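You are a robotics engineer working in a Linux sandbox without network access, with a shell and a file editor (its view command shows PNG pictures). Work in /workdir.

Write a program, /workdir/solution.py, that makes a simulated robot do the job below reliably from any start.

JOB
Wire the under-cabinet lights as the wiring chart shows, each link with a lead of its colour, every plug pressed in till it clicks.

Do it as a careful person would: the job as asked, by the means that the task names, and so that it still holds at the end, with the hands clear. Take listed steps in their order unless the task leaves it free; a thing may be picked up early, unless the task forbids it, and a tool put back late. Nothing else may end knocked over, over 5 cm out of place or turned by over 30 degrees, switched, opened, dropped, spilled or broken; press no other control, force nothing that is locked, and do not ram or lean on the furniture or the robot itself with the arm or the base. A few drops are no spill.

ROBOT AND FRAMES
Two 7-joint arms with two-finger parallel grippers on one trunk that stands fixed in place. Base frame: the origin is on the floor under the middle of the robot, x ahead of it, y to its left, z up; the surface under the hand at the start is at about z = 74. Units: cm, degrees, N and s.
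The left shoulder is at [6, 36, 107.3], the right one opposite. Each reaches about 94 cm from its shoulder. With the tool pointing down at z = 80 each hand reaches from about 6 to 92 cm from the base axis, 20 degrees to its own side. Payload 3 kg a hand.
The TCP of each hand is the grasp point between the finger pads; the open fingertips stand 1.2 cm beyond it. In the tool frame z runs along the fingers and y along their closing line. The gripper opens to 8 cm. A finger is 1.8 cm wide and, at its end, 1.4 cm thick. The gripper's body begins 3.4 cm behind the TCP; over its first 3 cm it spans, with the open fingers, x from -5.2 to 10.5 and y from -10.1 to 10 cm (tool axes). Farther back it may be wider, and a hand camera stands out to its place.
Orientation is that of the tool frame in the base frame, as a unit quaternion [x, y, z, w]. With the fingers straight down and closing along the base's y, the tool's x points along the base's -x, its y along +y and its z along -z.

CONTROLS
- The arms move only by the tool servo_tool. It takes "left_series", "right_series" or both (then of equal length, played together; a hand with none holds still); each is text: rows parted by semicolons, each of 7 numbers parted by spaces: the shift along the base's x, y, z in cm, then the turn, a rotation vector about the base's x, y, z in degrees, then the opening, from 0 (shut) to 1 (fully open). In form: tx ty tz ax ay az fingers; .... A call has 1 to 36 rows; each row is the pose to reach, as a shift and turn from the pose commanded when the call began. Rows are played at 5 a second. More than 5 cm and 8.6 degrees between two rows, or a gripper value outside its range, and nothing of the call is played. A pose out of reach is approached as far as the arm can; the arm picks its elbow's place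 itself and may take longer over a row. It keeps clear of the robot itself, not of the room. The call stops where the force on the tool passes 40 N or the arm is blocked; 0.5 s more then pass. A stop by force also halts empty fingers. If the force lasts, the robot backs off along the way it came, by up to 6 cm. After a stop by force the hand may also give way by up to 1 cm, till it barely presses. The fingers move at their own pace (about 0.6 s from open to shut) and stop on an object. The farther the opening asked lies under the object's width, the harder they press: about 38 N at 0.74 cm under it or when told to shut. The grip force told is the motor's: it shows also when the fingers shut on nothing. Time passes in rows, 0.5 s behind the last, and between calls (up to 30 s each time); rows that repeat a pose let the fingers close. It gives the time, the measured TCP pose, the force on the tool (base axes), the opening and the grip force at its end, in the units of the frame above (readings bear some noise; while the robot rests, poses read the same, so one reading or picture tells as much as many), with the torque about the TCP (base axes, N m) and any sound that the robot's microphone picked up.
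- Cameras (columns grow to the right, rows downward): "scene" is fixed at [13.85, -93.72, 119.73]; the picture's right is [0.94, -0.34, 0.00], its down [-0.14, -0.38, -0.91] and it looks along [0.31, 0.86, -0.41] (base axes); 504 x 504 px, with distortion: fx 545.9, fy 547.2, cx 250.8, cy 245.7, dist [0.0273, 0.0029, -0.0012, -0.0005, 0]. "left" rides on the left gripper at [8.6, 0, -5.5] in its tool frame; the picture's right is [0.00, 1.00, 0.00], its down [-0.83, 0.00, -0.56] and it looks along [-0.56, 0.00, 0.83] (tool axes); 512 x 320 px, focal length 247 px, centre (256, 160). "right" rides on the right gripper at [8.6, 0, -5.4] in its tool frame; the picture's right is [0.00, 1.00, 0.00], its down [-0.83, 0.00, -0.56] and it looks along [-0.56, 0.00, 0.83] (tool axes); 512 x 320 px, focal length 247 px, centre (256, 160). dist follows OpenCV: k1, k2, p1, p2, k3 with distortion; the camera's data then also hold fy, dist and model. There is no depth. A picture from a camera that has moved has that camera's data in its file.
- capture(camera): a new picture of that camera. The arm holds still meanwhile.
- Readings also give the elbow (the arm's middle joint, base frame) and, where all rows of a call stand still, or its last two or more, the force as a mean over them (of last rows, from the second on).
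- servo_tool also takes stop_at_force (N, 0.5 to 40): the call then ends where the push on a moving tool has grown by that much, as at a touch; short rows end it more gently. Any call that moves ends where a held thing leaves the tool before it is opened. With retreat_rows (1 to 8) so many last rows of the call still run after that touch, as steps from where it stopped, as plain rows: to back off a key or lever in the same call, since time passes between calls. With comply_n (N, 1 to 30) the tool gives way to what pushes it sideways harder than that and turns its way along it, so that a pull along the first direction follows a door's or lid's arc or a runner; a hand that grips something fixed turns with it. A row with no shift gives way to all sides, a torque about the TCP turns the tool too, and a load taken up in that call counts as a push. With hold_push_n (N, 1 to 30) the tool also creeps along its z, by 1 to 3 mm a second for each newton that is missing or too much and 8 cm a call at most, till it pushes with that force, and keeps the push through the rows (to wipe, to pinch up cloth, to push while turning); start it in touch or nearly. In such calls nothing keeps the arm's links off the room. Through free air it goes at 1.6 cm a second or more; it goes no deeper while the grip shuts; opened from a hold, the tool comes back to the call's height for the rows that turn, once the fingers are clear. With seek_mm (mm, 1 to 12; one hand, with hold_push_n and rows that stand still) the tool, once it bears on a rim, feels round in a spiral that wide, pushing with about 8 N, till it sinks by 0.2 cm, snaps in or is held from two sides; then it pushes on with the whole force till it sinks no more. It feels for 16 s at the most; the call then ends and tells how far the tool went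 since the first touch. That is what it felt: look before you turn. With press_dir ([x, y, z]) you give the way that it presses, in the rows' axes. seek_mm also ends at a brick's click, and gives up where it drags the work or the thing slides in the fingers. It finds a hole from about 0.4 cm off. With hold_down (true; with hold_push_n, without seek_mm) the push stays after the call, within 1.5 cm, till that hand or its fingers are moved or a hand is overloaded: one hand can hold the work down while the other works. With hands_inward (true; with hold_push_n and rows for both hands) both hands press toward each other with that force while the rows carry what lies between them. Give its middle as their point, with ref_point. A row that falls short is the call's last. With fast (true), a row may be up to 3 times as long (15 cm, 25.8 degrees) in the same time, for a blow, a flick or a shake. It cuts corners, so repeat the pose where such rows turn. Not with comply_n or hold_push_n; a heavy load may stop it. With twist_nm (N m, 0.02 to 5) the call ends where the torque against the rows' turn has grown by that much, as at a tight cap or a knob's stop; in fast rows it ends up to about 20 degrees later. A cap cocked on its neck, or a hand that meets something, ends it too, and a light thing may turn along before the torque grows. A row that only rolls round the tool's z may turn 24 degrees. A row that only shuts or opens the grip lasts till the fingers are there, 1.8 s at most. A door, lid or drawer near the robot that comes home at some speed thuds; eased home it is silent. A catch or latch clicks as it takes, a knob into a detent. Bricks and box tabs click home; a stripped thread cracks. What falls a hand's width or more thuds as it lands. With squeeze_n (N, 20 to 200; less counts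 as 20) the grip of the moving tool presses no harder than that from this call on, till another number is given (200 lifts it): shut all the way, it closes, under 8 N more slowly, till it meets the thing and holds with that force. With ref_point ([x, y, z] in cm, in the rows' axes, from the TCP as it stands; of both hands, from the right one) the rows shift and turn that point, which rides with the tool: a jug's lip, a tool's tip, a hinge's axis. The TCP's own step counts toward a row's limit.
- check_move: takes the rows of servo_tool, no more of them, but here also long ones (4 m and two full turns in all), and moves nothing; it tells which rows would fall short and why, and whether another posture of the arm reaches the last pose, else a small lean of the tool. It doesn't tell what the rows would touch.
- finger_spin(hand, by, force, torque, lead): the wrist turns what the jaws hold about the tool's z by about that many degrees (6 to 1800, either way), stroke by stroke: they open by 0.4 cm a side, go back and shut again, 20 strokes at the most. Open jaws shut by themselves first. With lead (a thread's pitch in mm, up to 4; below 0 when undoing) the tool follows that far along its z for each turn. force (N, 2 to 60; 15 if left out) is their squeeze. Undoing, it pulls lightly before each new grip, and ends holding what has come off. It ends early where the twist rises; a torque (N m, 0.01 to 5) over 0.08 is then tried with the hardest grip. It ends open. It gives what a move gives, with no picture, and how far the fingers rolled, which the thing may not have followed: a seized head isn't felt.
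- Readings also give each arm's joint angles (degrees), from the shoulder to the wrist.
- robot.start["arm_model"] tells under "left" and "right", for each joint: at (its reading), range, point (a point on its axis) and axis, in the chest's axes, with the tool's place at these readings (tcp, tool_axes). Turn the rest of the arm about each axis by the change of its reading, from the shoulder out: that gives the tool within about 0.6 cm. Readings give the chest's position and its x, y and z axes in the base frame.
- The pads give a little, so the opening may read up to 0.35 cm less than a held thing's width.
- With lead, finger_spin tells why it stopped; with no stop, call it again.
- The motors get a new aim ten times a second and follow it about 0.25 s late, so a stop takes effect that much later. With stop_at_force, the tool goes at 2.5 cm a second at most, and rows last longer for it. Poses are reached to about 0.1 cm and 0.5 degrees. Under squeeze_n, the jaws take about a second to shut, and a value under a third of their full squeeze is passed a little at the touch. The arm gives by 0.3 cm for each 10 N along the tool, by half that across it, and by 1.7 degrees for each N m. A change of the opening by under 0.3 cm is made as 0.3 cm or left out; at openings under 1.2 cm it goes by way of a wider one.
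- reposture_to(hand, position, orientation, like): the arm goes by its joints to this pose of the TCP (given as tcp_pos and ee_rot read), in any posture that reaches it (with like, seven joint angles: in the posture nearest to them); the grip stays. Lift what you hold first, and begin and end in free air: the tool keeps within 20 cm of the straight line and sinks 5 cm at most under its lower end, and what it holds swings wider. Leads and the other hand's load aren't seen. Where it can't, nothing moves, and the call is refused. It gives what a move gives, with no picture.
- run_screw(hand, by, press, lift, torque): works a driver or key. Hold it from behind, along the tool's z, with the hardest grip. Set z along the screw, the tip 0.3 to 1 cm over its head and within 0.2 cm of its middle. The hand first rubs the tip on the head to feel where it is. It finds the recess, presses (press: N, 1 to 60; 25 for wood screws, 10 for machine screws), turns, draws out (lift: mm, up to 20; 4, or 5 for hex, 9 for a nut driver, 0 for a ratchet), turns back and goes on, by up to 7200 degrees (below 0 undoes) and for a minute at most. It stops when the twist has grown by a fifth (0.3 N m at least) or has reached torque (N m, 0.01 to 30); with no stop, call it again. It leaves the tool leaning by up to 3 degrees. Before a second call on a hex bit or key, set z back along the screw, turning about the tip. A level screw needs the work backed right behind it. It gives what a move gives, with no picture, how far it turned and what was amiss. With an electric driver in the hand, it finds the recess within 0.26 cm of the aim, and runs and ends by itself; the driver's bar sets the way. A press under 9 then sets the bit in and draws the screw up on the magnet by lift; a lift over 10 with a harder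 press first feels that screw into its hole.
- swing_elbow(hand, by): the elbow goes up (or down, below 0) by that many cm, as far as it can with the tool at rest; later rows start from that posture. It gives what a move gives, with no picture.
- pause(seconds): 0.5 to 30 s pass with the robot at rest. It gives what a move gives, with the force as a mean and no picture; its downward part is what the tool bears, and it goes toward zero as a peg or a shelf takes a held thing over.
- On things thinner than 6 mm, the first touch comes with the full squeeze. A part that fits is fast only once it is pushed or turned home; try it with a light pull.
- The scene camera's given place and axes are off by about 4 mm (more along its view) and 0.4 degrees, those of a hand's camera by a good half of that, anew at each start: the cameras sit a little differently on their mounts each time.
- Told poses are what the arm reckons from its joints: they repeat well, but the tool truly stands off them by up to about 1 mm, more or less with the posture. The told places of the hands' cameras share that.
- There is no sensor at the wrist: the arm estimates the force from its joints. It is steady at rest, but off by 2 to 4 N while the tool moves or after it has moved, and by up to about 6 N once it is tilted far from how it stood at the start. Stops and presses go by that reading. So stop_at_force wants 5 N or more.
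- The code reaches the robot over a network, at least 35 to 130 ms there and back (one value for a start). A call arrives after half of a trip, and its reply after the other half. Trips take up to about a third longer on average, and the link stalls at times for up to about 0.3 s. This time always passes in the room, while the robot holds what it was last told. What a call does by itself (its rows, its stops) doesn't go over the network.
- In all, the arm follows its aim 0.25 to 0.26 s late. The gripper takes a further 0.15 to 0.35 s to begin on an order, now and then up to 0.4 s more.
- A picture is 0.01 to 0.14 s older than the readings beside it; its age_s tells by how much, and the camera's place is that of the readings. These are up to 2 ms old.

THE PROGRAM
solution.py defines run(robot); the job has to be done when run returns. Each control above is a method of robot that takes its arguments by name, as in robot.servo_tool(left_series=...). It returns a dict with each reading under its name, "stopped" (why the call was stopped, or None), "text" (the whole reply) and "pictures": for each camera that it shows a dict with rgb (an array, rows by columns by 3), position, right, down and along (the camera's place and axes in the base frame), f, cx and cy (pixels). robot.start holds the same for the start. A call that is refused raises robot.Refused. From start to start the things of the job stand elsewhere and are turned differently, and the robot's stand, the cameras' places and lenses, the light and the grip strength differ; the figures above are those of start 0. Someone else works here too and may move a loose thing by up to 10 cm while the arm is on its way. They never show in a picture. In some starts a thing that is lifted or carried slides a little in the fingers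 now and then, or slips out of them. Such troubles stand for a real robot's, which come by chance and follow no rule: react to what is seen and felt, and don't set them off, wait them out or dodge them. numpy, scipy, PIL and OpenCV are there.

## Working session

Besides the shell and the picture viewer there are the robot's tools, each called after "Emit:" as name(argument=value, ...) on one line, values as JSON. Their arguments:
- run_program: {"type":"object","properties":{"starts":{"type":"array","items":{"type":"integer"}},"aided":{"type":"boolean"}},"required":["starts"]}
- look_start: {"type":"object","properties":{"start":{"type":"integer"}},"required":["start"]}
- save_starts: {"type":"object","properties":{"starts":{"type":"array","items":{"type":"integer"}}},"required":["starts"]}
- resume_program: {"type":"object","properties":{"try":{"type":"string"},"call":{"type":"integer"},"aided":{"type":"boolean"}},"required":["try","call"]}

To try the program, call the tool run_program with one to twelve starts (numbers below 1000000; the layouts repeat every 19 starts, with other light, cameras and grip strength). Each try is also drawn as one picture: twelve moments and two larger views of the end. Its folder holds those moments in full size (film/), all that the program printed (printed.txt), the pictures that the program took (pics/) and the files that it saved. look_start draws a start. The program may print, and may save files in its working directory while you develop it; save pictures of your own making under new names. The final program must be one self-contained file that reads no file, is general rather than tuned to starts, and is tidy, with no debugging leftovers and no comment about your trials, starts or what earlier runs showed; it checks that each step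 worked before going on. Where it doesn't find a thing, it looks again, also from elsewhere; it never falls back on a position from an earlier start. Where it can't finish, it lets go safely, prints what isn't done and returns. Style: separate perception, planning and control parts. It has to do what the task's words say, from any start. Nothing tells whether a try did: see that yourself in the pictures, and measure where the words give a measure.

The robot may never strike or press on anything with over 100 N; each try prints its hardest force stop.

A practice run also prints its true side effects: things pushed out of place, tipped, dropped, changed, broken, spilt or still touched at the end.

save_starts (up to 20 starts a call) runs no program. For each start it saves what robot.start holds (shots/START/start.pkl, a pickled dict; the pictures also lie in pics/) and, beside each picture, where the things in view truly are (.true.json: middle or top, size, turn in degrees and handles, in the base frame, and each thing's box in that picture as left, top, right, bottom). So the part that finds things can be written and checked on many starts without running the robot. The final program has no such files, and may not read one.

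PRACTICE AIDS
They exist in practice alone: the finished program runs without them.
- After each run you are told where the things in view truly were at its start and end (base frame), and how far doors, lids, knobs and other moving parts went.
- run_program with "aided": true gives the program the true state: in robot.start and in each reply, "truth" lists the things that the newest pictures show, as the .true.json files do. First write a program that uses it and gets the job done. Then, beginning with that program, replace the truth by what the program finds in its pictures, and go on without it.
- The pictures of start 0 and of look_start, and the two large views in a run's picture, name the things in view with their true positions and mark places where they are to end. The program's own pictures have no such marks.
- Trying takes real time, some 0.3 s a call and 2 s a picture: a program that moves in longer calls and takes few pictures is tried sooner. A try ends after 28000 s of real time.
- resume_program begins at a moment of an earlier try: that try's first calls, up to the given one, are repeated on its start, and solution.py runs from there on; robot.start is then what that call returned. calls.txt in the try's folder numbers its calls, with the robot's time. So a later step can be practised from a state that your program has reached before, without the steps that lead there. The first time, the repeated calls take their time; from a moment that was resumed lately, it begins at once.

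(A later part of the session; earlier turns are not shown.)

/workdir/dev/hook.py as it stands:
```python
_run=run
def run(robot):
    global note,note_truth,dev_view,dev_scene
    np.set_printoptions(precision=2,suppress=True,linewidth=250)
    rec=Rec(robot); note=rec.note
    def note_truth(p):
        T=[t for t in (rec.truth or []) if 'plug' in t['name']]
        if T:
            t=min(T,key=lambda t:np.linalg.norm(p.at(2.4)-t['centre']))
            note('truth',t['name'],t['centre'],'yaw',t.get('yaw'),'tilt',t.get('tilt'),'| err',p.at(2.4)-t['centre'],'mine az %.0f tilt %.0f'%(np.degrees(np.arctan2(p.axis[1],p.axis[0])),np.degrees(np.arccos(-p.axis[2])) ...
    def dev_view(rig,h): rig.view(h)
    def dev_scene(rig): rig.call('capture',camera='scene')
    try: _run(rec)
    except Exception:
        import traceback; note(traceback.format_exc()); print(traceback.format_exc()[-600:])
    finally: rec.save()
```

```bash
cd /workdir && cat dev/p2_plan.py
```

```text
# ======================================================================================================
# Planning
# ======================================================================================================

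CAMERA_IN_TOOL, CAMERA_PITCH = np.array([8.6, 0.0, -5.45]), 56.0
GATE_Z, LOOSE_CARRY_Z, TETHERED_CARRY_Z = TABLE_Z + 32.0, TABLE_Z + 22.0, TABLE_Z + 16.0
GRIP_BACK, OVER_SOCKET, NEAREST_LIFT_X = 3.1, 1.8, 39.0
FULL_WIDTH, APPROACH_WIDTH, RELEASE_WIDTH = 8.0, 2.9, 2.2
INFEASIBLE = 1e3


def crowding(gap, least, ample):
    """The cost of a gap: nothing when it is ample, infeasible under the least."""
    return (1 - ramp(gap, least, ample)) ** 2 + INFEASIBLE * (gap < least)


def edge_points(boxes, spacing):
    """Points along the edges of boxes."""
    points = []
    for low, high in boxes:
        for a, b in itertools.combinations(box_corners(low, high), 2):
            if np.count_nonzero(a != b) == 1:
                points.append(np.linspace(a, b, 1 + int(np.ceil(np.linalg.norm(a - b) / spacing))))
    return np.unique(np.round(np.concatenate(points), 2), axis=0)


def cord_between(one, other):
    """The likely run of the cord between two plugs: a smooth curve of the cord's length."""
    a, b, share = one.at(RELIEF_END), other.at(RELIEF_END), np.linspace(0, 1, 26)[:, None]
    for reach in np.arange(2.0, 18.0, 0.5):
        curve = ((1 - share) ** 3 * a + 3 * share * (1 - share) ** 2 * (a - reach * one.axis)
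                 + 3 * share ** 2 * (1 - share) * (b - reach * other.axis) + share ** 3 * b)
        if np.linalg.norm(np.diff(curve, axis=0), axis=1).sum() > CORD_LENGTH - 2:
            break
    return curve


def tether(seated, free):
    """The likely run of a cord from a seated plug to a free one, which it leaves straight; without its last part."""
    a, apex, share = seated.at(RELIEF_END), free.at(RELIEF_END + 11), np.linspace(0, 1, 13)[:, None]
    curve = (1 - share) ** 2 * a + 2 * share * (1 - share) * (a - 6 * seated.axis) + share ** 2 * apex
    return np.r_[curve, free.at(RELIEF_END + np.arange(10, 5, -1))]


class Obstacles:
    """The table, the board, the chart and seated plugs, which are firm, and loose plugs and cords, which give way."""

    def __init__(self, board, seated=(), loose=(), cords=()):
        self.board = board
        self.boxes = [standing_box(box) for box in (PLATE, KNOB, *(box for box, _ in DEVICES))]
        corners = np.concatenate([box_corners(*box)[1::2] for box in self.boxes])
        self.firm = np.concatenate([np.c_[to_outer(board.pose, corners), np.zeros(len(corners))],
                                    *map(self._spheres, seated)])
        self.loose = np.concatenate([np.zeros((0, 4)), *map(self._spheres, loose)])
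        self.cords = np.concatenate([np.zeros((0, 4))] + [np.c_[cord, np.full(len(cord), CORD_RADIUS)] for cord in cords])

    @staticmethod
    def _spheres(plug):
        return np.c_[plug.at([0.4, 1.5, 2.3, 3.1, 4.3]), [0.3, 0.75, 0.75, 0.75, 0.35]]

    def distance(self, points, boxes):
        """Distance of points from the table, the chart and boxes on the board."""
        local = to_inner(self.board.pose, points).astype(np.float32)
        x, y, z = np.moveaxis(local, -1, 0)
        lean = np.radians(CHART_LEAN)
        chart = np.maximum.reduce([(CHART_FOOT - x) * np.cos(lean) + z * np.sin(lean), z - CHART_TOP,
                                   np.abs(y) - CHART_HALF_WIDTH])
        distance = np.minimum(z, chart)
        near = (z < max(high[2] for _, high in boxes) + 12) & (x > -12)
        distance[near] = np.minimum.reduce([distance[near]] + [box_distance(local[near], *box) for box in boxes])
        return distance

    def headroom(self, points):
        """Distance of points from the table, the chart and the room that the board takes with its plugs in."""
        return self.distance(points, [standing_box(PLATE[:4] + (8.5,))])

    def room_around(self, points):
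        """Least distance of points from loose plugs and cords."""
        things = np.concatenate([self.loose, self.cords])
        return np.linalg.norm(points[:, None] - things[:, :3], axis=-1).min(initial=20.0)

    @staticmethod
    def _from_hand(poses, width, spheres):
        """Gaps between the hand at poses and those of the spheres that lie near any of them."""
        places = poses[..., :3, 3].reshape(-1, 3)
        spheres = spheres[box_distance(spheres[:, :3], places.min(0), places.max(0)) < 18]
        local = to_inner(poses, spheres[:, :3]).astype(np.float32)
        return np.minimum.reduce([box_distance(local, *box) for box in HAND_BOXES + finger_boxes(width)]) - spheres[:, 3]

    def clearance(self, poses, width):
        """Least gap between the hand at these poses and the firm things."""
        outline = np.concatenate([edge_points(HAND_BOXES, 1.5), edge_points(finger_boxes(width), 1.2)])
        return np.minimum(self.distance(to_outer(poses, outline), self.boxes).min(-1),
                          self._from_hand(poses, width, self.firm).min(-1, initial=20.0))

    def brush(self, poses, width):
        """How much the hand at these poses would push cords and, worse, loose plugs aside."""
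        cords, plugs = (np.minimum(self._from_hand(poses, width, spheres) - 0.5, 0)
                        for spheres in (self.cords, self.loose))
        return np.sqrt((cords ** 2).sum(-1) + 25 * (plugs ** 2).sum(-1))


class Arm:
    """The kinematics of one arm, for many postures at once."""

    def __init__(self, model, chest, side):
        self.side, self.zero = side, np.array(model["at"], float)
        self.low, self.high = np.array(model["range"], float).T
        self.points = to_outer(chest, model["point"])
        self.axes = unit(np.array(model["axis"], float) @ chest[:3, :3].T)
        self.tool = chest @ make_pose(model["tcp"], Rotation.from_matrix(np.array(model["tool_axes"]).T).as_matrix())
        self.shoulders = to_outer(chest, np.array(model["point"][1]) * [[1, 1, 1], [1, -1, 1]])

    def forward(self, joints):
        """The tool's poses, the points and axes of the joints, and the Jacobians (lengths in units of 25 cm)."""
        rotation, shift = np.tile(np.eye(3), (len(joints), 1, 1)), np.zeros((len(joints), 3))
        points, axes = [], []
        for point, axis, angle in zip(self.points, self.axes, np.radians(joints - self.zero).T):
            points.append(rotation @ point + shift)
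            axes.append(rotation @ axis)
            cross = np.cross(np.eye(3), axis)
            rotation = rotation @ (np.eye(3) + np.multiply.outer(np.sin(angle), cross)
                                   + np.multiply.outer(1 - np.cos(angle), cross @ cross))
            shift = points[-1] - rotation @ point
        tool, points, axes = make_pose(shift, rotation) @ self.tool, np.stack(points, 1), np.stack(axes, 1)
        return tool, points, axes, np.concatenate([np.cross(axes, tool[:, None, :3, 3] - points) / 25, axes], 2)

    def solve(self, joints, targets, rounds, centring):
        """Postures near the given ones that reach the targets, drawn a little toward the joints' middles."""
        middle, half = (self.low + self.high) / 2, (self.high - self.low) / 2
        for left in range(rounds, 0, -1):
            tool, _, _, jacobian = self.forward(joints)
            error = np.c_[(targets[:, :3, 3] - tool[:, :3, 3]) / 25,
                          np.radians(rotation_vector(targets[:, :3, :3] @ transposed(tool[:, :3, :3])))]
            error /= np.maximum(1, np.linalg.norm(error, axis=1, keepdims=True) / 0.5)
            wish = -centring * (left > 1) * ((joints - middle) / half) ** 3
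            error -= (wish[:, None] @ jacobian)[:, 0]
            weights = np.linalg.solve(transposed(jacobian) @ jacobian + 1e-3 * np.eye(6), error[..., None])
            joints = np.clip(joints + np.degrees(wish + (jacobian @ weights)[..., 0]), self.low, self.high)
        return joints

    def strain(self, joints, targets, obstacles):
        """The cost of postures: for nearness to the joints' ends, to a singularity and to things."""
        tool, points, axes, jacobian = self.forward(joints)
        distance, angle = pose_gap(tool, targets)
        margin = np.minimum(joints - self.low, self.high - joints)
        dexterity = np.sqrt(np.abs(np.linalg.eigvalsh(transposed(jacobian) @ jacobian)[:, 0]))
        elbow, wrist, bulge = points[:, 3], points[:, 5], -7.5 * self.side * axes[:, 5]
        links = np.stack([tool[:, :3, 3] - back * tool[:, :3, 2] for back in (16, 25)]
                         + [wrist, wrist + bulge, 0.75 * wrist + 0.25 * elbow + 0.7 * bulge,
                            0.4 * wrist + 0.6 * elbow, elbow], 1)
        to_columns = np.min([box_distance(links, top - 40 * UP, top + 10 * UP) for top in self.shoulders], (0, 2))
        gap = np.minimum(obstacles.headroom(links).min(1) - 6.0, to_columns - 16.0)
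        return (crowding(margin, 4, 30).sum(1) + 1.5 * crowding(dexterity, 0.08, 0.35) + 1.5 * crowding(gap, 0, 5)
                + INFEASIBLE * ((distance > 0.5) | (angle > 2)))

    def track(self, joints, paths, obstacles):
        """The worst strain on each path (second axis; the first runs along it) when it is begun in these postures."""
        joints = self.solve(joints, paths[0], 2, 0.0)
        cost, alive = np.zeros(len(joints)), np.arange(len(joints))
        for targets in [paths[0], *subdivide(paths, 7.0, 15.0)]:
            before, joints = joints, self.solve(joints, targets[alive], 3, 0.005)
            whirl = (np.abs(joints - before)[:, :6].max(1) / 40) ** 2
            cost[alive] = np.maximum(cost[alive], self.strain(joints, targets[alive], obstacles) + whirl)
            alive, joints = alive[cost[alive] < INFEASIBLE], joints[cost[alive] < INFEASIBLE]
            if not len(alive):
                break
        return cost

    def postures_for(self, paths, obstacles, random, seeds):
        """For each path the best posture to begin it in, and its cost."""
        count = paths.shape[1]
        paths = np.repeat(paths, seeds, axis=1)
        spread = random.uniform(-1, 1, (count * seeds, 7)) * [70, 40, 70, 40, 160, 40, 150]
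        first = self.solve(np.clip([0, 10, 0, 115, 0, 50, -45] + spread, self.low, self.high), paths[0], 30, 0.2)
        cost = self.track(first, paths, obstacles)
        best = cost.reshape(count, seeds).argmin(1) + seeds * np.arange(count)
        return first[best], cost[best]


def viewpoint(target, azimuth, elevation, distance):
    """The tool's pose at which its camera looks at a target; at azimuth 0 it looks from the robot's side."""
    rotation = turn("z", azimuth) @ turn("y", elevation - CAMERA_PITCH) @ DOWN
    along = turn("z", azimuth) @ turn("y", elevation) @ [1.0, 0.0, 0.0]
    return make_pose(np.asarray(target) - distance * along - rotation @ CAMERA_IN_TOOL, rotation)


def gate_over(poses):
    """Poses high over these, where the arm is free to change its posture."""
    place = poses[..., :3, 3]
    return make_pose(np.stack([np.clip(place[..., 0], 44, 58), place[..., 1], np.maximum(place[..., 2], GATE_Z)], -1),
                     poses[..., :3, :3])


def at_height(poses, height):
    return shifted(poses, np.multiply.outer(height - poses[..., 2, 3], UP))


def grip_pose(slant, offset):
    """The tool in a plug's frame: slanted against the plug (above 0 with the camera on the pin's side)."""
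    slant = np.asarray(slant, float)
    return make_pose(np.stack(np.broadcast_arrays(np.sign(slant) * offset, 0.0, -GRIP_BACK), -1), turn("y", -slant))


def backed_off(frames, tools, distance):
    """Tool poses drawn back from plugs, half along the fingers and half square to the plug."""
    back = -tools[..., :3, 2]
    square = unit(back - frames[..., :3, 2] * (back * frames[..., :3, 2]).sum(-1, keepdims=True))
    return shifted(tools, distance * unit(back + square))


def twisting(starts, ends, long_way, count):
    """Poses from starts to ends, in which the fingers swing the short way and the hand rolls either way."""
    z0, z1 = starts[..., :3, 2], ends[..., :3, 2]
    pivot, swing = np.cross(z0, z1), np.degrees(np.arccos(np.clip((z0 * z1).sum(-1), -1, 1)))
    rest = transposed(turn(pivot, swing) @ starts[..., :3, :3]) @ ends[..., :3, :3]
    roll = np.degrees(np.arctan2(rest[..., 1, 0], rest[..., 0, 0]))
    roll = roll - 360 * np.sign(roll) * long_way
    return [make_pose(starts[..., :3, 3] * (1 - share) + ends[..., :3, 3] * share,
                      turn(pivot, swing * share) @ starts[..., :3, :3] @ turn("z", roll * share))
            for share in np.arange(1, count + 1) / count]


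def rocked(tools, grips, angle):
    """Tool poses turned about the held plug's tip, in the plane between the fingers."""
    return tools @ np.linalg.inv(grips) @ make_pose(np.zeros(3), turn("y", angle)) @ grips


@dataclass
class Entry:
    """How an arm begins a path: at a gate, in a posture."""
    hand: str
    gate: np.ndarray
    joints: np.ndarray
    cost: float


@dataclass
class Transfer:
    """A way to bring a plug over a socket."""
    entry: Entry
    plug: Plug
    frame: np.ndarray       # the plug's frame, with y the way the fingers close
    grip: np.ndarray        # the tool in that frame
    hover: np.ndarray
    carry: np.ndarray       # poses from just over the grasp to over the socket
    roll: float             # the plug's roll in the socket


def cheapest_first(transfers):
    return sorted(transfers, key=lambda transfer: transfer.entry.cost)


class Planner:
    """Chooses the arm, the grasp, the way and the hand's bearing at the socket."""

    ARCH_BEARING, ARCH_SPAN, DRAG = 45.0, 7.5, 6.0

    # Slants of the hand against a plug, with their costs. The cord of a raised plug is apt to catch on the camera.
    LYING_SLANTS = {40: 0.1, 46: 0.2, 55: 0.4, 65: 0.7, 75: 1.3, -58: 0.5, -65: 0.7, -75: 1.3}
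    UPRIGHT_SLANTS = {28: 1.0, 34: 0.3, 42: 0.1, 50: 0.0, 60: 0.4, 72: 1.1, -34: 4.0, -50: 3.0, -60: 1.2, -72: 1.5}
    STEEP_SLANTS = {34: 0.4, 50: 0.0, 70: 0.0, 90: 0.2, 110: 0.5, -60: 0.3, -75: 0.2, -90: 0.2, -110: 0.5}

    def __init__(self, arms):
        self.arms, self.random = arms, np.random.default_rng(0)
        self.variety = 0.0      # chance in the costs, so that a new try differs from a failed one

    def chance(self, count):
        return self.variety * self.random.random(count)

    def can_follow(self, hand, joints, path, obstacles):
        """Whether the arm, from this posture, keeps clear of things and of its joints' ends on a path."""
        return self.arms[hand].track(np.array([joints], float), np.array(path)[:, None], obstacles)[0] < INFEASIBLE

    def tours(self, hands, poses, obstacles):
        """Ways to begin a round of viewpoints, best first."""
        path = np.array([gate_over(poses[0]), *poses, gate_over(poses[-1])])
        if obstacles.clearance(np.array(subdivide(path, 3.0, 15.0)), FULL_WIDTH).min() < 1.0:
            return []
        entries = []
        for rank, hand in enumerate(hands):
            joints, cost = self.arms[hand].postures_for(path[:, None], obstacles, self.random, 60)
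            entries += [Entry(hand, path[0], joints[0], cost[0] + 0.6 * rank)] * int(cost[0] < INFEASIBLE)
        return sorted(entries, key=lambda entry: entry.cost)

    def grasps(self, plug, obstacles, slants):
        """The rolls, slants and offsets of the grips that can be had on a plug, and their costs.

        A grip by two edges holds as well as one by two faces, but has to lie nearer to the middle of the pads.
        """
        rolls = (0, 180) if plug.lying else range(0, 360, 15)
        roll, slant = np.array(list(itertools.product(rolls, slants)), float).T
        edgewise = np.sin(np.radians(2 * roll)) ** 2
        offset = np.where(edgewise > 0.5, 0.55, 0.93)
        frames = plug.frame() @ make_pose(np.zeros(3), turn("z", roll))
        tools = frames @ grip_pose(slant, offset)
        way_in = np.array([backed_off(frames, tools, distance) for distance in (1.5, 3.5, 6.0, 9.0)])
        cost = (crowding(obstacles.clearance(tools, APPROACH_WIDTH), 0.0, 0.8)
                + crowding(obstacles.clearance(way_in, APPROACH_WIDTH).min(0), 0.3, 1.5)
                + 0.7 * obstacles.brush(np.array([tools, *way_in]), APPROACH_WIDTH).max(0)
                + 0.4 * edgewise + np.array([slants[key] for key in slant]) + self.chance(len(roll)))
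        return [column[cost < INFEASIBLE] for column in (roll, slant, offset, cost)]

    def insertions(self, seated, slant, offset, obstacles):
        """The rolls and frames of a plug over its socket, and their costs for this grip."""
        rolls = np.arange(0, 360, 10.0)
        frames = seated.frame() @ make_pose([0.0, 0.0, -PIN_END - OVER_SOCKET], turn("z", rolls))
        home = shifted(frames @ grip_pose(slant, offset), -(OVER_SOCKET + PIN_END) * UP)
        away = backed_off(frames, home, 4.0)
        cost = (crowding(obstacles.clearance(home, RELEASE_WIDTH), 0.2, 1.2)
                + crowding(obstacles.clearance(away, RELEASE_WIDTH), 0.3, 1.5)
                + 0.15 * obstacles.brush(home, RELEASE_WIDTH)
                + 0.6 * (1 + np.sign(slant) * frames[:, :3, 0] @ obstacles.board.pose[:3, 0]))
        return rolls, frames, cost + self.chance(len(rolls))

    def landing(self, seated, rolls, obstacles):
        """The costs of rolls of a lead's first plug, by where its cord arches and lets the other plug land."""
        front = -obstacles.board.pose[:3, 0]
        arch = (seated.frame()[:3, :3] @ turn("z", rolls))[:, :, 1]
        places = seated.centre + self.ARCH_SPAN * arch + 1.5 * front
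        gaps = np.linalg.norm(places[:, None, :2] - obstacles.loose[:, :2], axis=-1).min(1, initial=10.0)
        return 4 * (arch @ front - np.sin(np.radians(self.ARCH_BEARING))) ** 2 + 1 - ramp(gaps, 1.5, 4.5)

    def transfers(self, plug, socket, at_plug, at_socket, tethered):
        """Ways to bring a plug over a socket, best first. The cord of a loose lead bends toward its plug's y."""
        seated, by_grip, options = at_plug.board.seated_plug(plug.colour, socket), {}, []
        slants = self.LYING_SLANTS if plug.lying else self.UPRIGHT_SLANTS
        for roll, slant, offset, grasp_cost in zip(*self.grasps(plug, at_plug, slants)):
            if (slant, offset) not in by_grip:
                by_grip[slant, offset] = self.insertions(seated, slant, offset, at_socket)
            rolls, ends, cost = by_grip[slant, offset]
            rolls = rolls - roll
            if tethered:
                cost = cost + grasp_cost + (pose_gap(plug.frame(roll), ends)[1] / 130) ** 2
            else:
                cost = cost + grasp_cost + self.landing(seated, rolls, at_socket)
            options += [(cost[k], plug.frame(roll), grip_pose(slant, offset), ends[k], rolls[k])
                        for k in np.argsort(cost)[:12 if plug.lying else 4] if cost[k] < INFEASIBLE]
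        return self._best_ways(plug, options, at_socket, tethered)

    def relocations(self, plug, at_plug, at_table):
        """Ways to lay a lead out by this plug in free room before the board, best first."""
        board, places, options = at_plug.board, [], []
        for x, y, bearing in itertools.product((-7, -10), range(-30, 31, 5), (-30, 0, 30)):
            spot, heading = board.point((x, y, BODY_HALF + 0.15)), board.pose[:3, :3] @ turn("z", bearing)
            room = at_table.room_around(spot - np.multiply.outer([-2, 2, 6, 10, 14], heading[:, 0]))
            places.append((3 * (1 - ramp(room, 2, 8)) + abs(spot[1]) / 40 + self.chance(1)[0], spot, heading))
        places.sort(key=lambda place: place[0])
        for roll, slant, offset, cost in zip(*self.grasps(plug, at_plug, self.STEEP_SLANTS)):
            dip = np.clip(60 - abs(slant), 0, 20)
            for crowd, spot, heading in places[:6 if plug.lying else 2]:
                over = Plug(plug.colour, spot + (OVER_SOCKET + PIN_END + dip / 40) * UP, heading @ turn("y", dip)[:, 0])
                options.append((cost + crowd + np.sin(np.radians(roll)) ** 2, plug.frame(roll),
                                grip_pose(slant, offset), over.frame(180 * (slant > 0)), 0.0))
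        return self._best_ways(plug, options, at_table, False)

    def _best_ways(self, plug, options, obstacles, tethered):
        """Transfers for the cheapest options; where there are few, postures are searched for more widely."""
        options, found = sorted(options, key=lambda option: option[0]), []
        for first, seeds in ((0, 12), (40, 12), (80, 12), (120, 12), (0, 60), (40, 60), (160, 20)):
            if first < len(options) and (len(found) < 6 or found[0].entry.cost > options[first][0] + 1.5 * seeds / 12):
                found = cheapest_first(found + self._ways(plug, options[first:first + 40], obstacles, tethered, seeds))
        return found

    def _ways(self, plug, options, obstacles, tethered, seeds):
        """The transfers that an arm can follow for these pairs of a grasp and an insertion."""
        options = [option + (way,) for option in options for way in ((0,) if tethered else (0, 1))]
        cost, frames, grips, ends, rolls, long_way = (np.array(column) for column in zip(*options))
        grasp, over = frames @ grips, ends @ grips
        hover = backed_off(frames, grasp, 9.0)
        if tethered:
            height, descent = TETHERED_CARRY_Z, [over]
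        else:
            height, descent = LOOSE_CARRY_Z, [shifted(over, -self.DRAG * obstacles.board.pose[:3, 0]), over]
        lifted, staged = at_height(grasp, height), at_height(descent[0], height)
        lifted[:, 0, 3] = np.maximum(lifted[:, 0, 3], NEAREST_LIFT_X)
        carry = np.array([shifted(grasp, 2.0 * UP), lifted, *twisting(lifted, staged, long_way, 6), *descent])
        cost = cost + crowding(obstacles.clearance(np.array(subdivide(carry, 3.0, 20.0)), 1.3).min(0), 0.3, 1.5)
        home = shifted(over, -(OVER_SOCKET + PIN_END) * UP)
        paths = np.array([gate_over(hover), hover, grasp, *carry, home, rocked(home, grips, 8), rocked(home, grips, -8),
                          backed_off(ends, home, 6.0), at_height(backed_off(ends, home, 6.0), GATE_Z)])
        found = []
        for hand in HANDS:
            joints, strain = self.arms[hand].postures_for(paths, obstacles, self.random, seeds)
            found += [Transfer(Entry(hand, paths[0, k], joints[k], cost[k] + strain[k]), plug, frames[k], grips[k],
                               hover[k], carry[:, k], rolls[k]) for k in np.flatnonzero(cost + strain < INFEASIBLE)]
        return found
```

```bash
cd /workdir && cat dev/p3_control.py; cat dev/build.py
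```

```text
# ======================================================================================================
# Control
# ======================================================================================================

class Setback(Exception):
    """A step did not work out."""


class Refusal(Setback):
    """The robot refused a call; nothing moved."""


class Rig:
    """The robot's controls, in terms of poses, with its newest readings."""

    def __init__(self, robot):
        self.robot, self.readings = robot, dict(robot.start)
        self.mounts = {hand: np.zeros(6) for hand in HANDS}
        self.opening = {hand: FULL_WIDTH for hand in HANDS}
        self.sounds = []
        chest = make_pose(self.readings["chest position"], np.array(self.readings["chest axes"]).T)
        self.arms = {hand: Arm(robot.start["arm_model"][hand], chest, SIDE[hand]) for hand in HANDS}

    def call(self, control, **arguments):
        try:
            reply = getattr(self.robot, control)(**arguments)
        except self.robot.Refused as refusal:
            raise Refusal(f"{control} was refused: {refusal}") from None
        self.readings.update(reply)
        self.sounds += [sound for line in reply["text"].splitlines() if line.startswith("heard")
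                        for sound in re.findall("snap|pop", line)]
        return reply

    def pose(self, hand):
        return make_pose(self.readings[hand + "_tcp_pos"],
                         Rotation.from_quat(self.readings[hand + "_ee_rot"]).as_matrix())

    def joints(self, hand):
        return self.readings[hand + "_joint angles"]

    def width(self, hand):
        return self.readings[hand + "_gripper_width"]

    def holds_plug(self, hand):
        return self.opening[hand] == 0 and 1.0 < self.width(hand) < 1.9

    def view(self, hand):
        picture = self.call("capture", camera=hand)["pictures"][hand]
        return View(picture, hand, self.pose(hand), self.width(hand), self.mounts[hand])

    def series(self, hand, poses):
        """The rows that lead the hand through poses, as an argument of servo_tool."""
        start, poses = self.pose(hand), np.array(poses)
        rows = np.c_[poses[:, :3, 3] - start[:3, 3], rotation_vector(poses[:, :3, :3] @ start[:3, :3].T),
                     np.full(len(poses), self.opening[hand] / FULL_WIDTH)]
        return {hand + "_series": ";".join(" ".join(f"{value:.3f}" for value in row) for row in rows)}

    def in_reach(self, hand, poses):
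        """Whether the arm can follow a path from where it stands."""
        poses = subdivide([self.pose(hand), *poses], 40.0, 50.0)
        return "every row is in reach" in self.call("check_move", **self.series(hand, poses))["text"]

    def follow(self, hand, poses, step=4.0, angle=7.5, **options):
        """Move through poses. Gives why the move was stopped, or None."""
        rows = subdivide([self.pose(hand), *poses], step, angle)
        while rows:
            turned = pose_gap(self.pose(hand), np.array(rows[:36]))[1]
            count = max(1, int(np.argmax(np.r_[turned, 180] > 150)))
            part, rows = subdivide([self.pose(hand), rows[0]], 4.8, 8.3) + rows[1:count], rows[count:]
            part, rows = part[:36], part[36:] + rows
            stopped = self.call("servo_tool", **self.series(hand, part), **options)["stopped"]
            if stopped:
                return stopped
        return None

    def go(self, hand, poses, **options):
        """Move through poses, which must succeed."""
        stopped = self.follow(hand, poses, **options)
        distance, angle = pose_gap(self.pose(hand), poses[-1])
        if stopped or distance > 1.0 or angle > 4.0:
            raise Setback(f"the {hand} hand did not arrive: {stopped or 'it fell short'}")

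    def stay(self, hand, rows, **options):
        return self.call("servo_tool", **self.series(hand, [self.pose(hand)] * rows), **options)["stopped"]

    def set_fingers(self, hand, width):
        self.opening[hand] = width
        self.stay(hand, 4)

    def reposture(self, hand, pose, joints, halvings=2):
        """Go by the joints from one high pose to another; a way that is refused is tried in halves."""
        try:
            self.call("reposture_to", hand=hand, position=pose[:3, 3].tolist(),
                      orientation=Rotation.from_matrix(pose[:3, :3]).as_quat().tolist(), like=list(map(float, joints)))
        except Refusal:
            if not halvings:
                raise
            middle = (np.array(self.joints(hand)) + joints) / 2
            rotation = self.arms[hand].forward(middle[None])[0][0, :3, :3]
            via = gate_over(make_pose((self.pose(hand)[:3, 3] + pose[:3, 3]) / 2 + 4 * UP, rotation))
            self.reposture(hand, via, middle, halvings - 1)
            self.reposture(hand, pose, joints, halvings - 1)
        if pose_gap(self.pose(hand), pose)[0] > 1.5:
            raise Setback(f"the {hand} arm did not reach its new posture")

import sys,glob
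s=''.join(open(f).read() for f in sorted(glob.glob('/workdir/dev/p[0-9]_*.py')))
if 'final' not in sys.argv:
    s+='\n'+open('/workdir/dev/rec.py').read()+open('/workdir/dev/hook.py').read()
    for a in sys.argv[1:]: s+='\n'+(open(a).read() if a.endswith('.py') else a)+'\n'
open('/workdir/solution.py','w').write(s); compile(s,'solution.py','exec'); print(len(s.split('\n')),'lines')
```

```bash
cd /workdir && cat dev/p4_job.py
```

```text
# ======================================================================================================
# The job
# ======================================================================================================

def note(*words):
    pass


class Wiring:
    """Finds the board and the leads, and plugs one lead after the other in."""

    PASSES_PER_LINK, ROUNDS = 11, 3

    def __init__(self, robot):
        self.rig = Rig(robot)
        self.planner = Planner(self.rig.arms)
        self.board = None
        self.loose = []             # plugs last seen lying on the table
        self.survey_due = False     # whether they may have been moved since
        self.seated = {}            # socket -> plug
        self.parked = set()
        self.pops = 0               # how many plugs were heard to come out when the sockets were last looked at

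    # ------------------------------------------------------------------------------------ getting about

    def obstacles(self, without=(), cords=()):
        def kept(plug):
            return all(plug.gap(other) > 1.2 for other in without)

        pairs = [(self.seated[a], self.seated[b]) for _, a, b in LINKS if {a, b} <= set(self.seated)]
        loose = list(filter(kept, self.loose))
        return Obstacles(self.board, filter(kept, self.seated.values()), loose,
                         [cord_between(*pair) for pair in pairs + pair_up(loose)] + list(cords))

    def rise(self, hand):
        """Up to where the arm may swing freely."""
        pose = self.rig.pose(hand)
        if pose[2, 3] < GATE_Z - 3:
            self.rig.follow(hand, [at_height(pose, max(pose[2, 3], LOOSE_CARRY_Z)), gate_over(pose)])
        if self.rig.pose(hand)[2, 3] < LOOSE_CARRY_Z - 1:
            raise Setback(f"the {hand} hand cannot rise")

    def park(self, hand):
        if hand not in self.parked:
            self.rise(hand)
            place = make_pose([32.0, 62.0 * SIDE[hand], GATE_Z + 6], turn("z", 45 * SIDE[hand]) @ DOWN)
            self.rig.reposture(hand, place, [-45.0, -25.0, 0.0, 140.0, 0.0, 60.0, 0.0])
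            self.parked.add(hand)

    def enter(self, entry, path, obstacles):
        """Bring a hand to its gate, with the other one out of the way. Tells whether it can follow a path from there."""
        rig, hand = self.rig, entry.hand
        self.park(HANDS[1 - HANDS.index(hand)])
        self.rise(hand)
        self.parked.discard(hand)
        try:
            rig.reposture(hand, entry.gate, entry.joints, halvings=1)
        except Setback:
            return False
        rig.opening[hand] = FULL_WIDTH
        return self.planner.can_follow(hand, rig.joints(hand), [entry.gate, *path], obstacles) and rig.in_reach(hand, path)

    def look(self, poses, hands=HANDS):
        """Pictures from those of the viewpoints that are in reach."""
        obstacles, views = self.obstacles(), []
        for entry in self.planner.tours(sorted(hands, key=self.parked.__contains__), poses, obstacles):
            if self.enter(entry, poses, obstacles):
                for pose in poses:
                    self.rig.go(entry.hand, [pose])
                    views.append(self.rig.view(entry.hand))
                return views
        half = len(poses) // 2
        return self.look(poses[:half], hands) + self.look(poses[half:], hands) if half else []

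    # ------------------------------------------------------------------------------------ finding things

    def locate_board(self):
        """Find the board, fit it to its sockets with both hands' cameras, and note the leads before it."""
        overviews = []
        for attempt, y in enumerate((0.0, -20.0, 20.0, -8.0, 8.0)):
            self.park("left")
            self.rise("right")
            self.parked.discard("right")
            self.rig.reposture("right", make_pose([42.0, y, GATE_Z], turn("y", -10) @ DOWN), [35, 10, 0, 125, 0, 60, 35])
            overviews.append(self.rig.view("right"))
            self.board = find_board(overviews)
            if self.board:
                self.planner.variety = 0.5 * attempt
                views = [view for hand in HANDS[::-1] for view in
                         self.look(self.socket_viewpoints(SIDE[hand]) + self.table_viewpoints(SIDE[hand]), [hand])]
                self.board = refine_board(self.board, views, self.rig.mounts)
            if self.board:
                return self.note_loose(views)
        raise Setback("the board and its sockets are not to be seen")

    def socket_viewpoints(self, side):
        middle, end = (4.0, 15.0) if side > 0 else (-14.0, -27.0)
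        at, nearer = self.board.point, self.planner.chance(1)[0]
        return [viewpoint(at((7, middle, 4)), -35 * side, 60 + 5 * nearer, 22 - nearer),
                viewpoint(at((8, middle + 4 * side, 4)), 0, 80, 23 - nearer),
                viewpoint(at((7, end, 4)), 35 * side, 62 + 5 * nearer, 21 - nearer)]

    def table_viewpoints(self, side):
        shift = self.planner.chance(2) * [3, -4]
        return [viewpoint(self.board.point((-14 + shift[0], (y + shift[1]) * side, 0)), 0, elevation, 34)
                for y, elevation in ((33, 82), (11, 70))]

    def board_viewpoints(self, side):
        return [viewpoint(self.board.point((5, y * side, 5)), azimuth * side, elevation, 27)
                for y, azimuth, elevation in ((27, 25, 42), (20, -25, 50), (3, 20, 38))]

    def note_loose(self, views, around=None):
        """Note the plugs that lie on the worktop, or on the part of it around a place."""
        low, high = to_outer(self.board.pose, standing_box(WORKTOP))
        if around is not None:
            low, high = np.maximum(low, around - 11), np.minimum(high, around + 11)
        if (high - low)[:2].min() > 2:
            found = [plug for colour in COLOURS for plug in find_plugs(views, self.board, colour, low, high, True)]
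            self.loose = distinct([plug for plug in found if plug.score > 0.68]
                                  + [plug for plug in self.loose if box_distance(plug.centre, low, high) > 0])
        note("loose", [(p.colour, p.centre[:2].round(1).tolist(), round(float(p.score), 2)) for p in self.loose])

    def survey(self):
        views = [view for side in (-1, 1) for view in self.look(self.table_viewpoints(side))]
        self.note_loose(views)
        self.survey_due = False
        return views

    def free_plugs(self, views, colour, low, high):
        """The plugs of a colour within a box, in any pose, that are not in a socket."""
        def free(plug):
            return all(np.linalg.norm((plug.centre - other.centre) / [1.3, 1.3, 4.0]) > 1 for other in self.seated.values())

        low = np.r_[low[:2], self.board.place[2] + 0.4]
        plugs = [plug for plug in find_plugs(views, self.board, colour, low, high, False) if plug.score > 0.62 and free(plug)]
        plugs = distinct([refine_plug(views, self.board, plug, False) for plug in plugs[:8]])
        note("free", [(to_inner(self.board.pose, [p.centre])[0].round(1).tolist(), p.axis.round(2).tolist(), round(p.roll), round(p.score, 2)) for p in plugs if p.score > 0.5])
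        return [plug for plug in plugs if plug.score > 0.68 and free(plug)]

    def look_around(self, colour, target, lift):
        """The free plugs of a colour around a place, and the pictures that show them."""
        bearing, views = self.planner.variety * self.planner.random.uniform(-10, 10), []
        for angles in (((-50, 52), (0, 45), (50, 52), (0, 80)), ((-75, 68), (0, 92), (75, 68), (0, 110))):
            if len(views) < 3:
                views += self.look([viewpoint(target, azimuth + bearing, elevation, 18 + elevation / 10 + lift)
                                    for azimuth, elevation in angles])
        if len(views) < 2:
            return [], views
        self.note_loose(views, target)
        return self.free_plugs(views, colour, target - [14, 16, 0], target + [14, 16, 8]), views

    def leads_unplugged(self, colour):
        return sum(link[0] == colour and not self.taken(link) for link in LINKS)

    def find_tethered(self, colour, socket):
        """The free plug of the lead whose other plug sits in this socket, or None, and pictures that show it."""
        seated = self.seated[socket]
        for offset, lift in (((-6.0, 0.0, -2.5), 0.0), ((2.0, 0.0, 0.0), 4.0)):
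            plugs, views = self.look_around(colour, self.board.point(np.add(SOCKETS[socket], offset)), lift)
            plugs = [plug for plug in plugs if may_hang_from(plug, seated)
                     or plug.gap(seated) < CORD_LENGTH and not self.leads_unplugged(colour)]
            if plugs:
                return max(plugs, key=lambda plug: plug.score - 0.3 * plug.axis[2]), views
        return None, []

    def find_stray(self, colour, views, known):
        """Up to two plugs of a lead that does not lie as leads at rest do, and pictures that show them."""
        def stray(plugs):
            return [plug for plug in plugs if all(plug.gap(other) > 1.2 for other in known)]

        views = views + [view for side in (-1, 1) for view in self.look(self.board_viewpoints(side))]
        low, high = to_outer(self.board.pose, [(WORKTOP[0], WORKTOP[2], 0), (CHART_FOOT + 3, WORKTOP[3], 10)])
        lying = [plug for plug in self.loose if plug.colour == colour]
        for guess in distinct(stray(self.free_plugs(views, colour, low, high) + lying))[:4]:
            plugs, views = self.look_around(colour, guess.centre, 4.0 * (guess.centre[0] > self.board.place[0]))
            if stray(plugs):
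                return sorted(stray(plugs), key=guess.gap)[:2], views
        return [], []

    def find_loose(self, colour, socket):
        """Plugs of an unplugged lead of this colour, and pictures that show them. A stray lead comes first."""
        random = self.planner.random.random
        views = self.survey() if self.survey_due else []
        leads = [lead for lead in pair_up(self.loose) if lead[0].colour == colour]
        doubted = views and self.planner.variety * random() > 0.8
        if not leads or doubted or views and len(leads) < self.leads_unplugged(colour) and random() < 0.7:
            plugs, views = self.find_stray(colour, views, [] if doubted else sum(leads, ()))
            if plugs:
                return plugs, views
        if not leads:
            raise Setback(f"no loose {colour} lead is to be seen")
        distances = [np.linalg.norm((lead[0].centre + lead[1].centre) / 2 - self.board.socket(socket)) for lead in leads]
        return leads[np.argmin(distances + 10 * self.planner.chance(len(leads)))], []

    def inspect(self):
        """Look at the sockets, and forget the plugs that are not in them."""
        views = [view for side in (-1, 1) for view in self.look(self.board_viewpoints(side))]
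        self.pops = self.rig.sounds.count("pop")
        self.seated = {socket: plug for socket, plug in self.seated.items() if not is_missing(views, self.board, plug)}
        note("inspect", len(views), list(self.seated))

    # ------------------------------------------------------------------------------------ handling a plug

    def approach(self, transfers):
        """Bring a hand over its plug, in the best way that the arm can follow. Gives that way, or None."""
        obstacles = self.obstacles()
        for transfer in cheapest_first(transfers)[:8]:
            if self.enter(transfer.entry, [transfer.hover, transfer.frame @ transfer.grip, *transfer.carry], obstacles):
                note("transfer", transfer.entry.hand, round(transfer.entry.cost, 2), "slant", round(np.degrees(np.arctan2(-transfer.grip[0, 2], transfer.grip[2, 2]))), "offset", transfer.grip[0, 3], "droll", round(float(np.degrees(np.arccos(np.clip(transfer.frame[:3, 1] @ transfer.plug.frame()[:3, 1], -1, 1))))), "grasp z", transfer.hover[:3, 2].round(2), "end z", transfer.carry[-1][:3, 2].round(2), len(transfers))
                self.rig.go(transfer.entry.hand, [transfer.hover])
                return transfer
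        return None

    def aim(self, transfer, views):
        """The plug's frame after a last look from the hand that is to take it."""
        plug, newest = transfer.plug, self.rig.view(transfer.entry.hand)
        seen = refine_plug(views + [newest], self.board, plug, plug.lying)
        score, seen_from = plug_scores([newest], self.board, seen.colour, seen.centre, seen.axis)
        note("hover", seen.centre - plug.centre, seen.axis - plug.axis, round(seen.score, 2), round(float(score), 2), round(float(seen_from), 2))
        note_truth(seen)
        if score < 0.45 and (seen_from > 0.6 or not views):
            raise Setback("the plug is no longer where it was")
        closing = unit(transfer.frame[:3, 1] - seen.axis * (transfer.frame[:3, 1] @ seen.axis))
        return make_pose(seen.at(0), np.c_[np.cross(closing, seen.axis), closing, seen.axis])

    def grasp(self, transfer, frame):
        """Take the plug. Gives the way from there to over its goal."""
        rig, hand, tool = self.rig, transfer.entry.hand, frame @ transfer.grip
        rig.opening[hand] = APPROACH_WIDTH
        rig.go(hand, [backed_off(frame, tool, distance) for distance in (6.0, 3.0)], step=2.0)
        rig.follow(hand, [tool], step=0.5, stop_at_force=8)
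        if pose_gap(rig.pose(hand), tool)[0] > 0.6:
            raise Setback("something is in the fingers' way")
        rig.set_fingers(hand, 0.0)
        if not rig.holds_plug(hand):
            raise Setback("the fingers missed the plug")
        self.loose = [plug for plug in self.loose if plug.gap(transfer.plug) > 1.2]
        return [rig.pose(hand), shifted(rig.pose(hand), 2.0 * UP), *transfer.carry[1:]]

    def carry(self, hand, way):
        self.rig.go(hand, way[1:], step=2.5)
        if not self.rig.holds_plug(hand):
            raise Setback("the plug slipped out of the fingers")

    def press_home(self, hand, grip):
        """Feel for the socket under the held plug and press the plug in till it clicks."""
        rig, snaps, obstacles = self.rig, self.rig.sounds.count("snap"), self.obstacles()
        over = rig.pose(hand)
        outward = (over @ np.linalg.inv(grip))[:3, 0]
        down = dict(press_dir=[0, 0, -1])

        def clicked():
            if not rig.holds_plug(hand):
                raise Setback("the plug slipped out of the fingers")
            return rig.sounds.count("snap") > snaps

        for offset in (0.0, 0.7, -0.7):
            if offset:
                rig.go(hand, [at_height(rig.pose(hand), over[2, 3]), shifted(over, offset * outward)], step=1.0)
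            felt = rig.stay(hand, 3, hold_push_n=25, seek_mm=6, **down) or ""
            note("seek", offset, (rig.pose(hand)[:3, 3] - over[:3, 3]).round(2), "radial", round((rig.pose(hand)[:3, 3] - over[:3, 3]) @ outward, 2), "w", rig.width(hand), rig.sounds.count("snap") > snaps)
            if clicked():
                return
            if "sank" in felt:
                # A plug that sits askew in the fingers jams; rocking about its tip sets it upright.
                tilt, toward = 0.0, np.copysign(1.0, (rig.pose(hand)[:3, 3] - over[:3, 3]) @ outward)
                for angle in toward * np.array([5, 10, 15, -5, -10, -15, 0]):
                    pose = rocked(rig.pose(hand), grip, angle - tilt)
                    if self.planner.can_follow(hand, rig.joints(hand), [rig.pose(hand), pose], obstacles):
                        rig.follow(hand, [pose, pose, pose], angle=2.0, hold_push_n=25 if angle else 30, **down)
                        tilt = angle
                        note("rock", angle, rig.sounds.count("snap") > snaps)
                        if clicked():
                            return
        raise Setback("the plug does not go home")

    def put_back(self, hand, way):
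        """Carry a held plug back along the way that it came."""
        way = subdivide(way, 2.0, 6.0)
        distance, angle = pose_gap(self.rig.pose(hand), np.array(way))
        back = way[np.argmin(distance + angle / 10)::-1]
        if len(back) < 3 or not self.rig.follow(hand, back[:-2], step=2.5):
            self.rig.follow(hand, back[-2:], step=0.5, stop_at_force=8)

    def let_go(self, hand, grip):
        rig = self.rig
        rig.set_fingers(hand, max(RELEASE_WIDTH, rig.width(hand) + 0.6))
        pose = rig.pose(hand)
        frame = pose @ np.linalg.inv(grip)
        rig.follow(hand, [backed_off(frame, pose, 2.0), backed_off(frame, pose, 6.0)], step=1.5, stop_at_force=12)
        self.rise(hand)

    def plug_in(self, transfer, views, socket):
        """Take a plug to a socket and press it in. If that fails, the plug is put back and the hand is clear."""
        hand, frame, way = transfer.entry.hand, self.aim(transfer, views), []
        try:
            way = self.grasp(transfer, frame)
            self.carry(hand, way)
            dev_view(self.rig, hand)
            self.press_home(hand, transfer.grip)
            self.seated[socket] = self.board.seated_plug(transfer.plug.colour, socket, transfer.roll)
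        except Setback:
            if way and self.rig.holds_plug(hand):
                self.put_back(hand, way)
            raise
        finally:
            self.let_go(hand, transfer.grip)

    def lay_out(self, transfer, frame):
        """Take a plug and lay its lead out before the board."""
        rig, hand = self.rig, transfer.entry.hand
        note("LAY OUT")
        self.survey_due = True
        try:
            self.carry(hand, self.grasp(transfer, frame))
            rig.follow(hand, [shifted(rig.pose(hand), -(OVER_SOCKET + PIN_END) * UP)], step=0.7, stop_at_force=8)
        finally:
            self.let_go(hand, transfer.grip)

    # ------------------------------------------------------------------------------------ the links

    def taken(self, link):
        return [socket for socket in link[1:] if socket in self.seated]

    def open_links(self):
        return [link for link in LINKS if len(self.taken(link)) < 2]

    def begin_lead(self, colour, socket):
        """Bring a plug of an unplugged lead into a socket, or else lay that lead out where this can be done."""
        plugs, views = self.find_loose(colour, socket)
        plugs = [plug.facing(other.centre) for plug, other in zip(plugs, plugs[::-1])]
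        at_goal = self.obstacles(plugs)
        transfer = self.approach([transfer for plug in plugs if plug.lying and len(plugs) == 2 for transfer in
                                  self.planner.transfers(plug, socket, self.obstacles([plug]), at_goal, False)])
        if transfer:
            self.plug_in(transfer, views, socket)
        else:
            transfer = self.approach([transfer for plug in plugs for transfer in
                                      self.planner.relocations(plug, self.obstacles([plug]), at_goal)])
            if not transfer:
                raise Setback("no way is found to take the lead")
            self.lay_out(transfer, self.aim(transfer, views))
        self.loose = [plug for plug in self.loose if all(plug.gap(taken) > 1.2 for taken in plugs)]

    def finish_lead(self, colour, taken, empty):
        """Bring the free plug of a half-done link into its socket. Tells whether that plug could be got at."""
        plug, views = self.find_tethered(colour, taken)
        if not plug:
            return False
        note_truth(plug)
        at_plug = self.obstacles([plug], [tether(self.seated[taken], plug)])
        transfer = self.approach(self.planner.transfers(plug, empty, at_plug, self.obstacles([plug]), True))
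        if transfer:
            self.plug_in(transfer, views, empty)
        return bool(transfer)

    def undo_lead(self, socket):
        """Pull the only seated plug of a lead and lay the lead out, so that its link can be begun anew."""
        plug, pops = self.seated[socket], self.rig.sounds.count("pop")
        beside = Plug(plug.colour, plug.centre + 7 * plug.frame()[:3, 1] - 4 * UP, plug.axis)
        at_plug = self.obstacles([plug], [cord_between(plug, beside)[3:]])
        transfer = self.approach(self.planner.relocations(plug, at_plug, self.obstacles([plug])))
        if not transfer:
            raise Setback("no way is found to take the lead")
        try:
            self.lay_out(transfer, transfer.frame)
        finally:
            if self.rig.sounds.count("pop") > pops:
                del self.seated[socket]
                self.pops += 1

    def advance(self, link, failures):
        """Do the next step of a link. Of each colour only one lead may be half in, or their plugs could be mixed up."""
        colour, taken = link[0], self.taken(link)
        note("=====", link, failures)
        rivals = [socket for other in self.open_links() if other != link and other[0] == colour
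                  for socket in self.taken(other)]
        if rivals:
            self.undo_lead(rivals[0])
        elif not taken:
            self.begin_lead(colour, link[1])
        elif failures % 4 == 3 or not self.finish_lead(colour, taken[0], link[2] if taken[0] == link[1] else link[1]):
            self.undo_lead(taken[0])

    def wire(self, link):
        """Work on a link till it is done or the passes are used up. Each failure varies the next plan more."""
        failures, in_a_row = 0, 0
        for _ in range(self.PASSES_PER_LINK):
            if link not in self.open_links():
                return
            self.planner.variety, before = min(0.4 * failures, 2.0), len(self.seated)
            try:
                self.advance(link, in_a_row)
            except Setback as setback:
                self.survey_due = True
                note("SETBACK", setback)
                dev_scene(self.rig)
            in_a_row = 0 if len(self.seated) > before else in_a_row + 1
            failures += in_a_row > 0
            if self.rig.sounds.count("pop") > self.pops:
                self.inspect()

    def work(self):
        try:
            self.locate_board()
            for _ in range(self.ROUNDS):
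                for link in self.open_links():
                    self.wire(link)
                self.inspect()
                if not self.open_links():
                    break
        except Setback as setback:
            print(setback)
        for hand in HANDS:
            try:
                self.park(hand)
            except Setback as setback:
                print(setback)
        for colour, first, second in self.open_links():
            print(f"Not done: the {colour} link between {first} and {second}.")


def run(robot):
    Wiring(robot).work()
```

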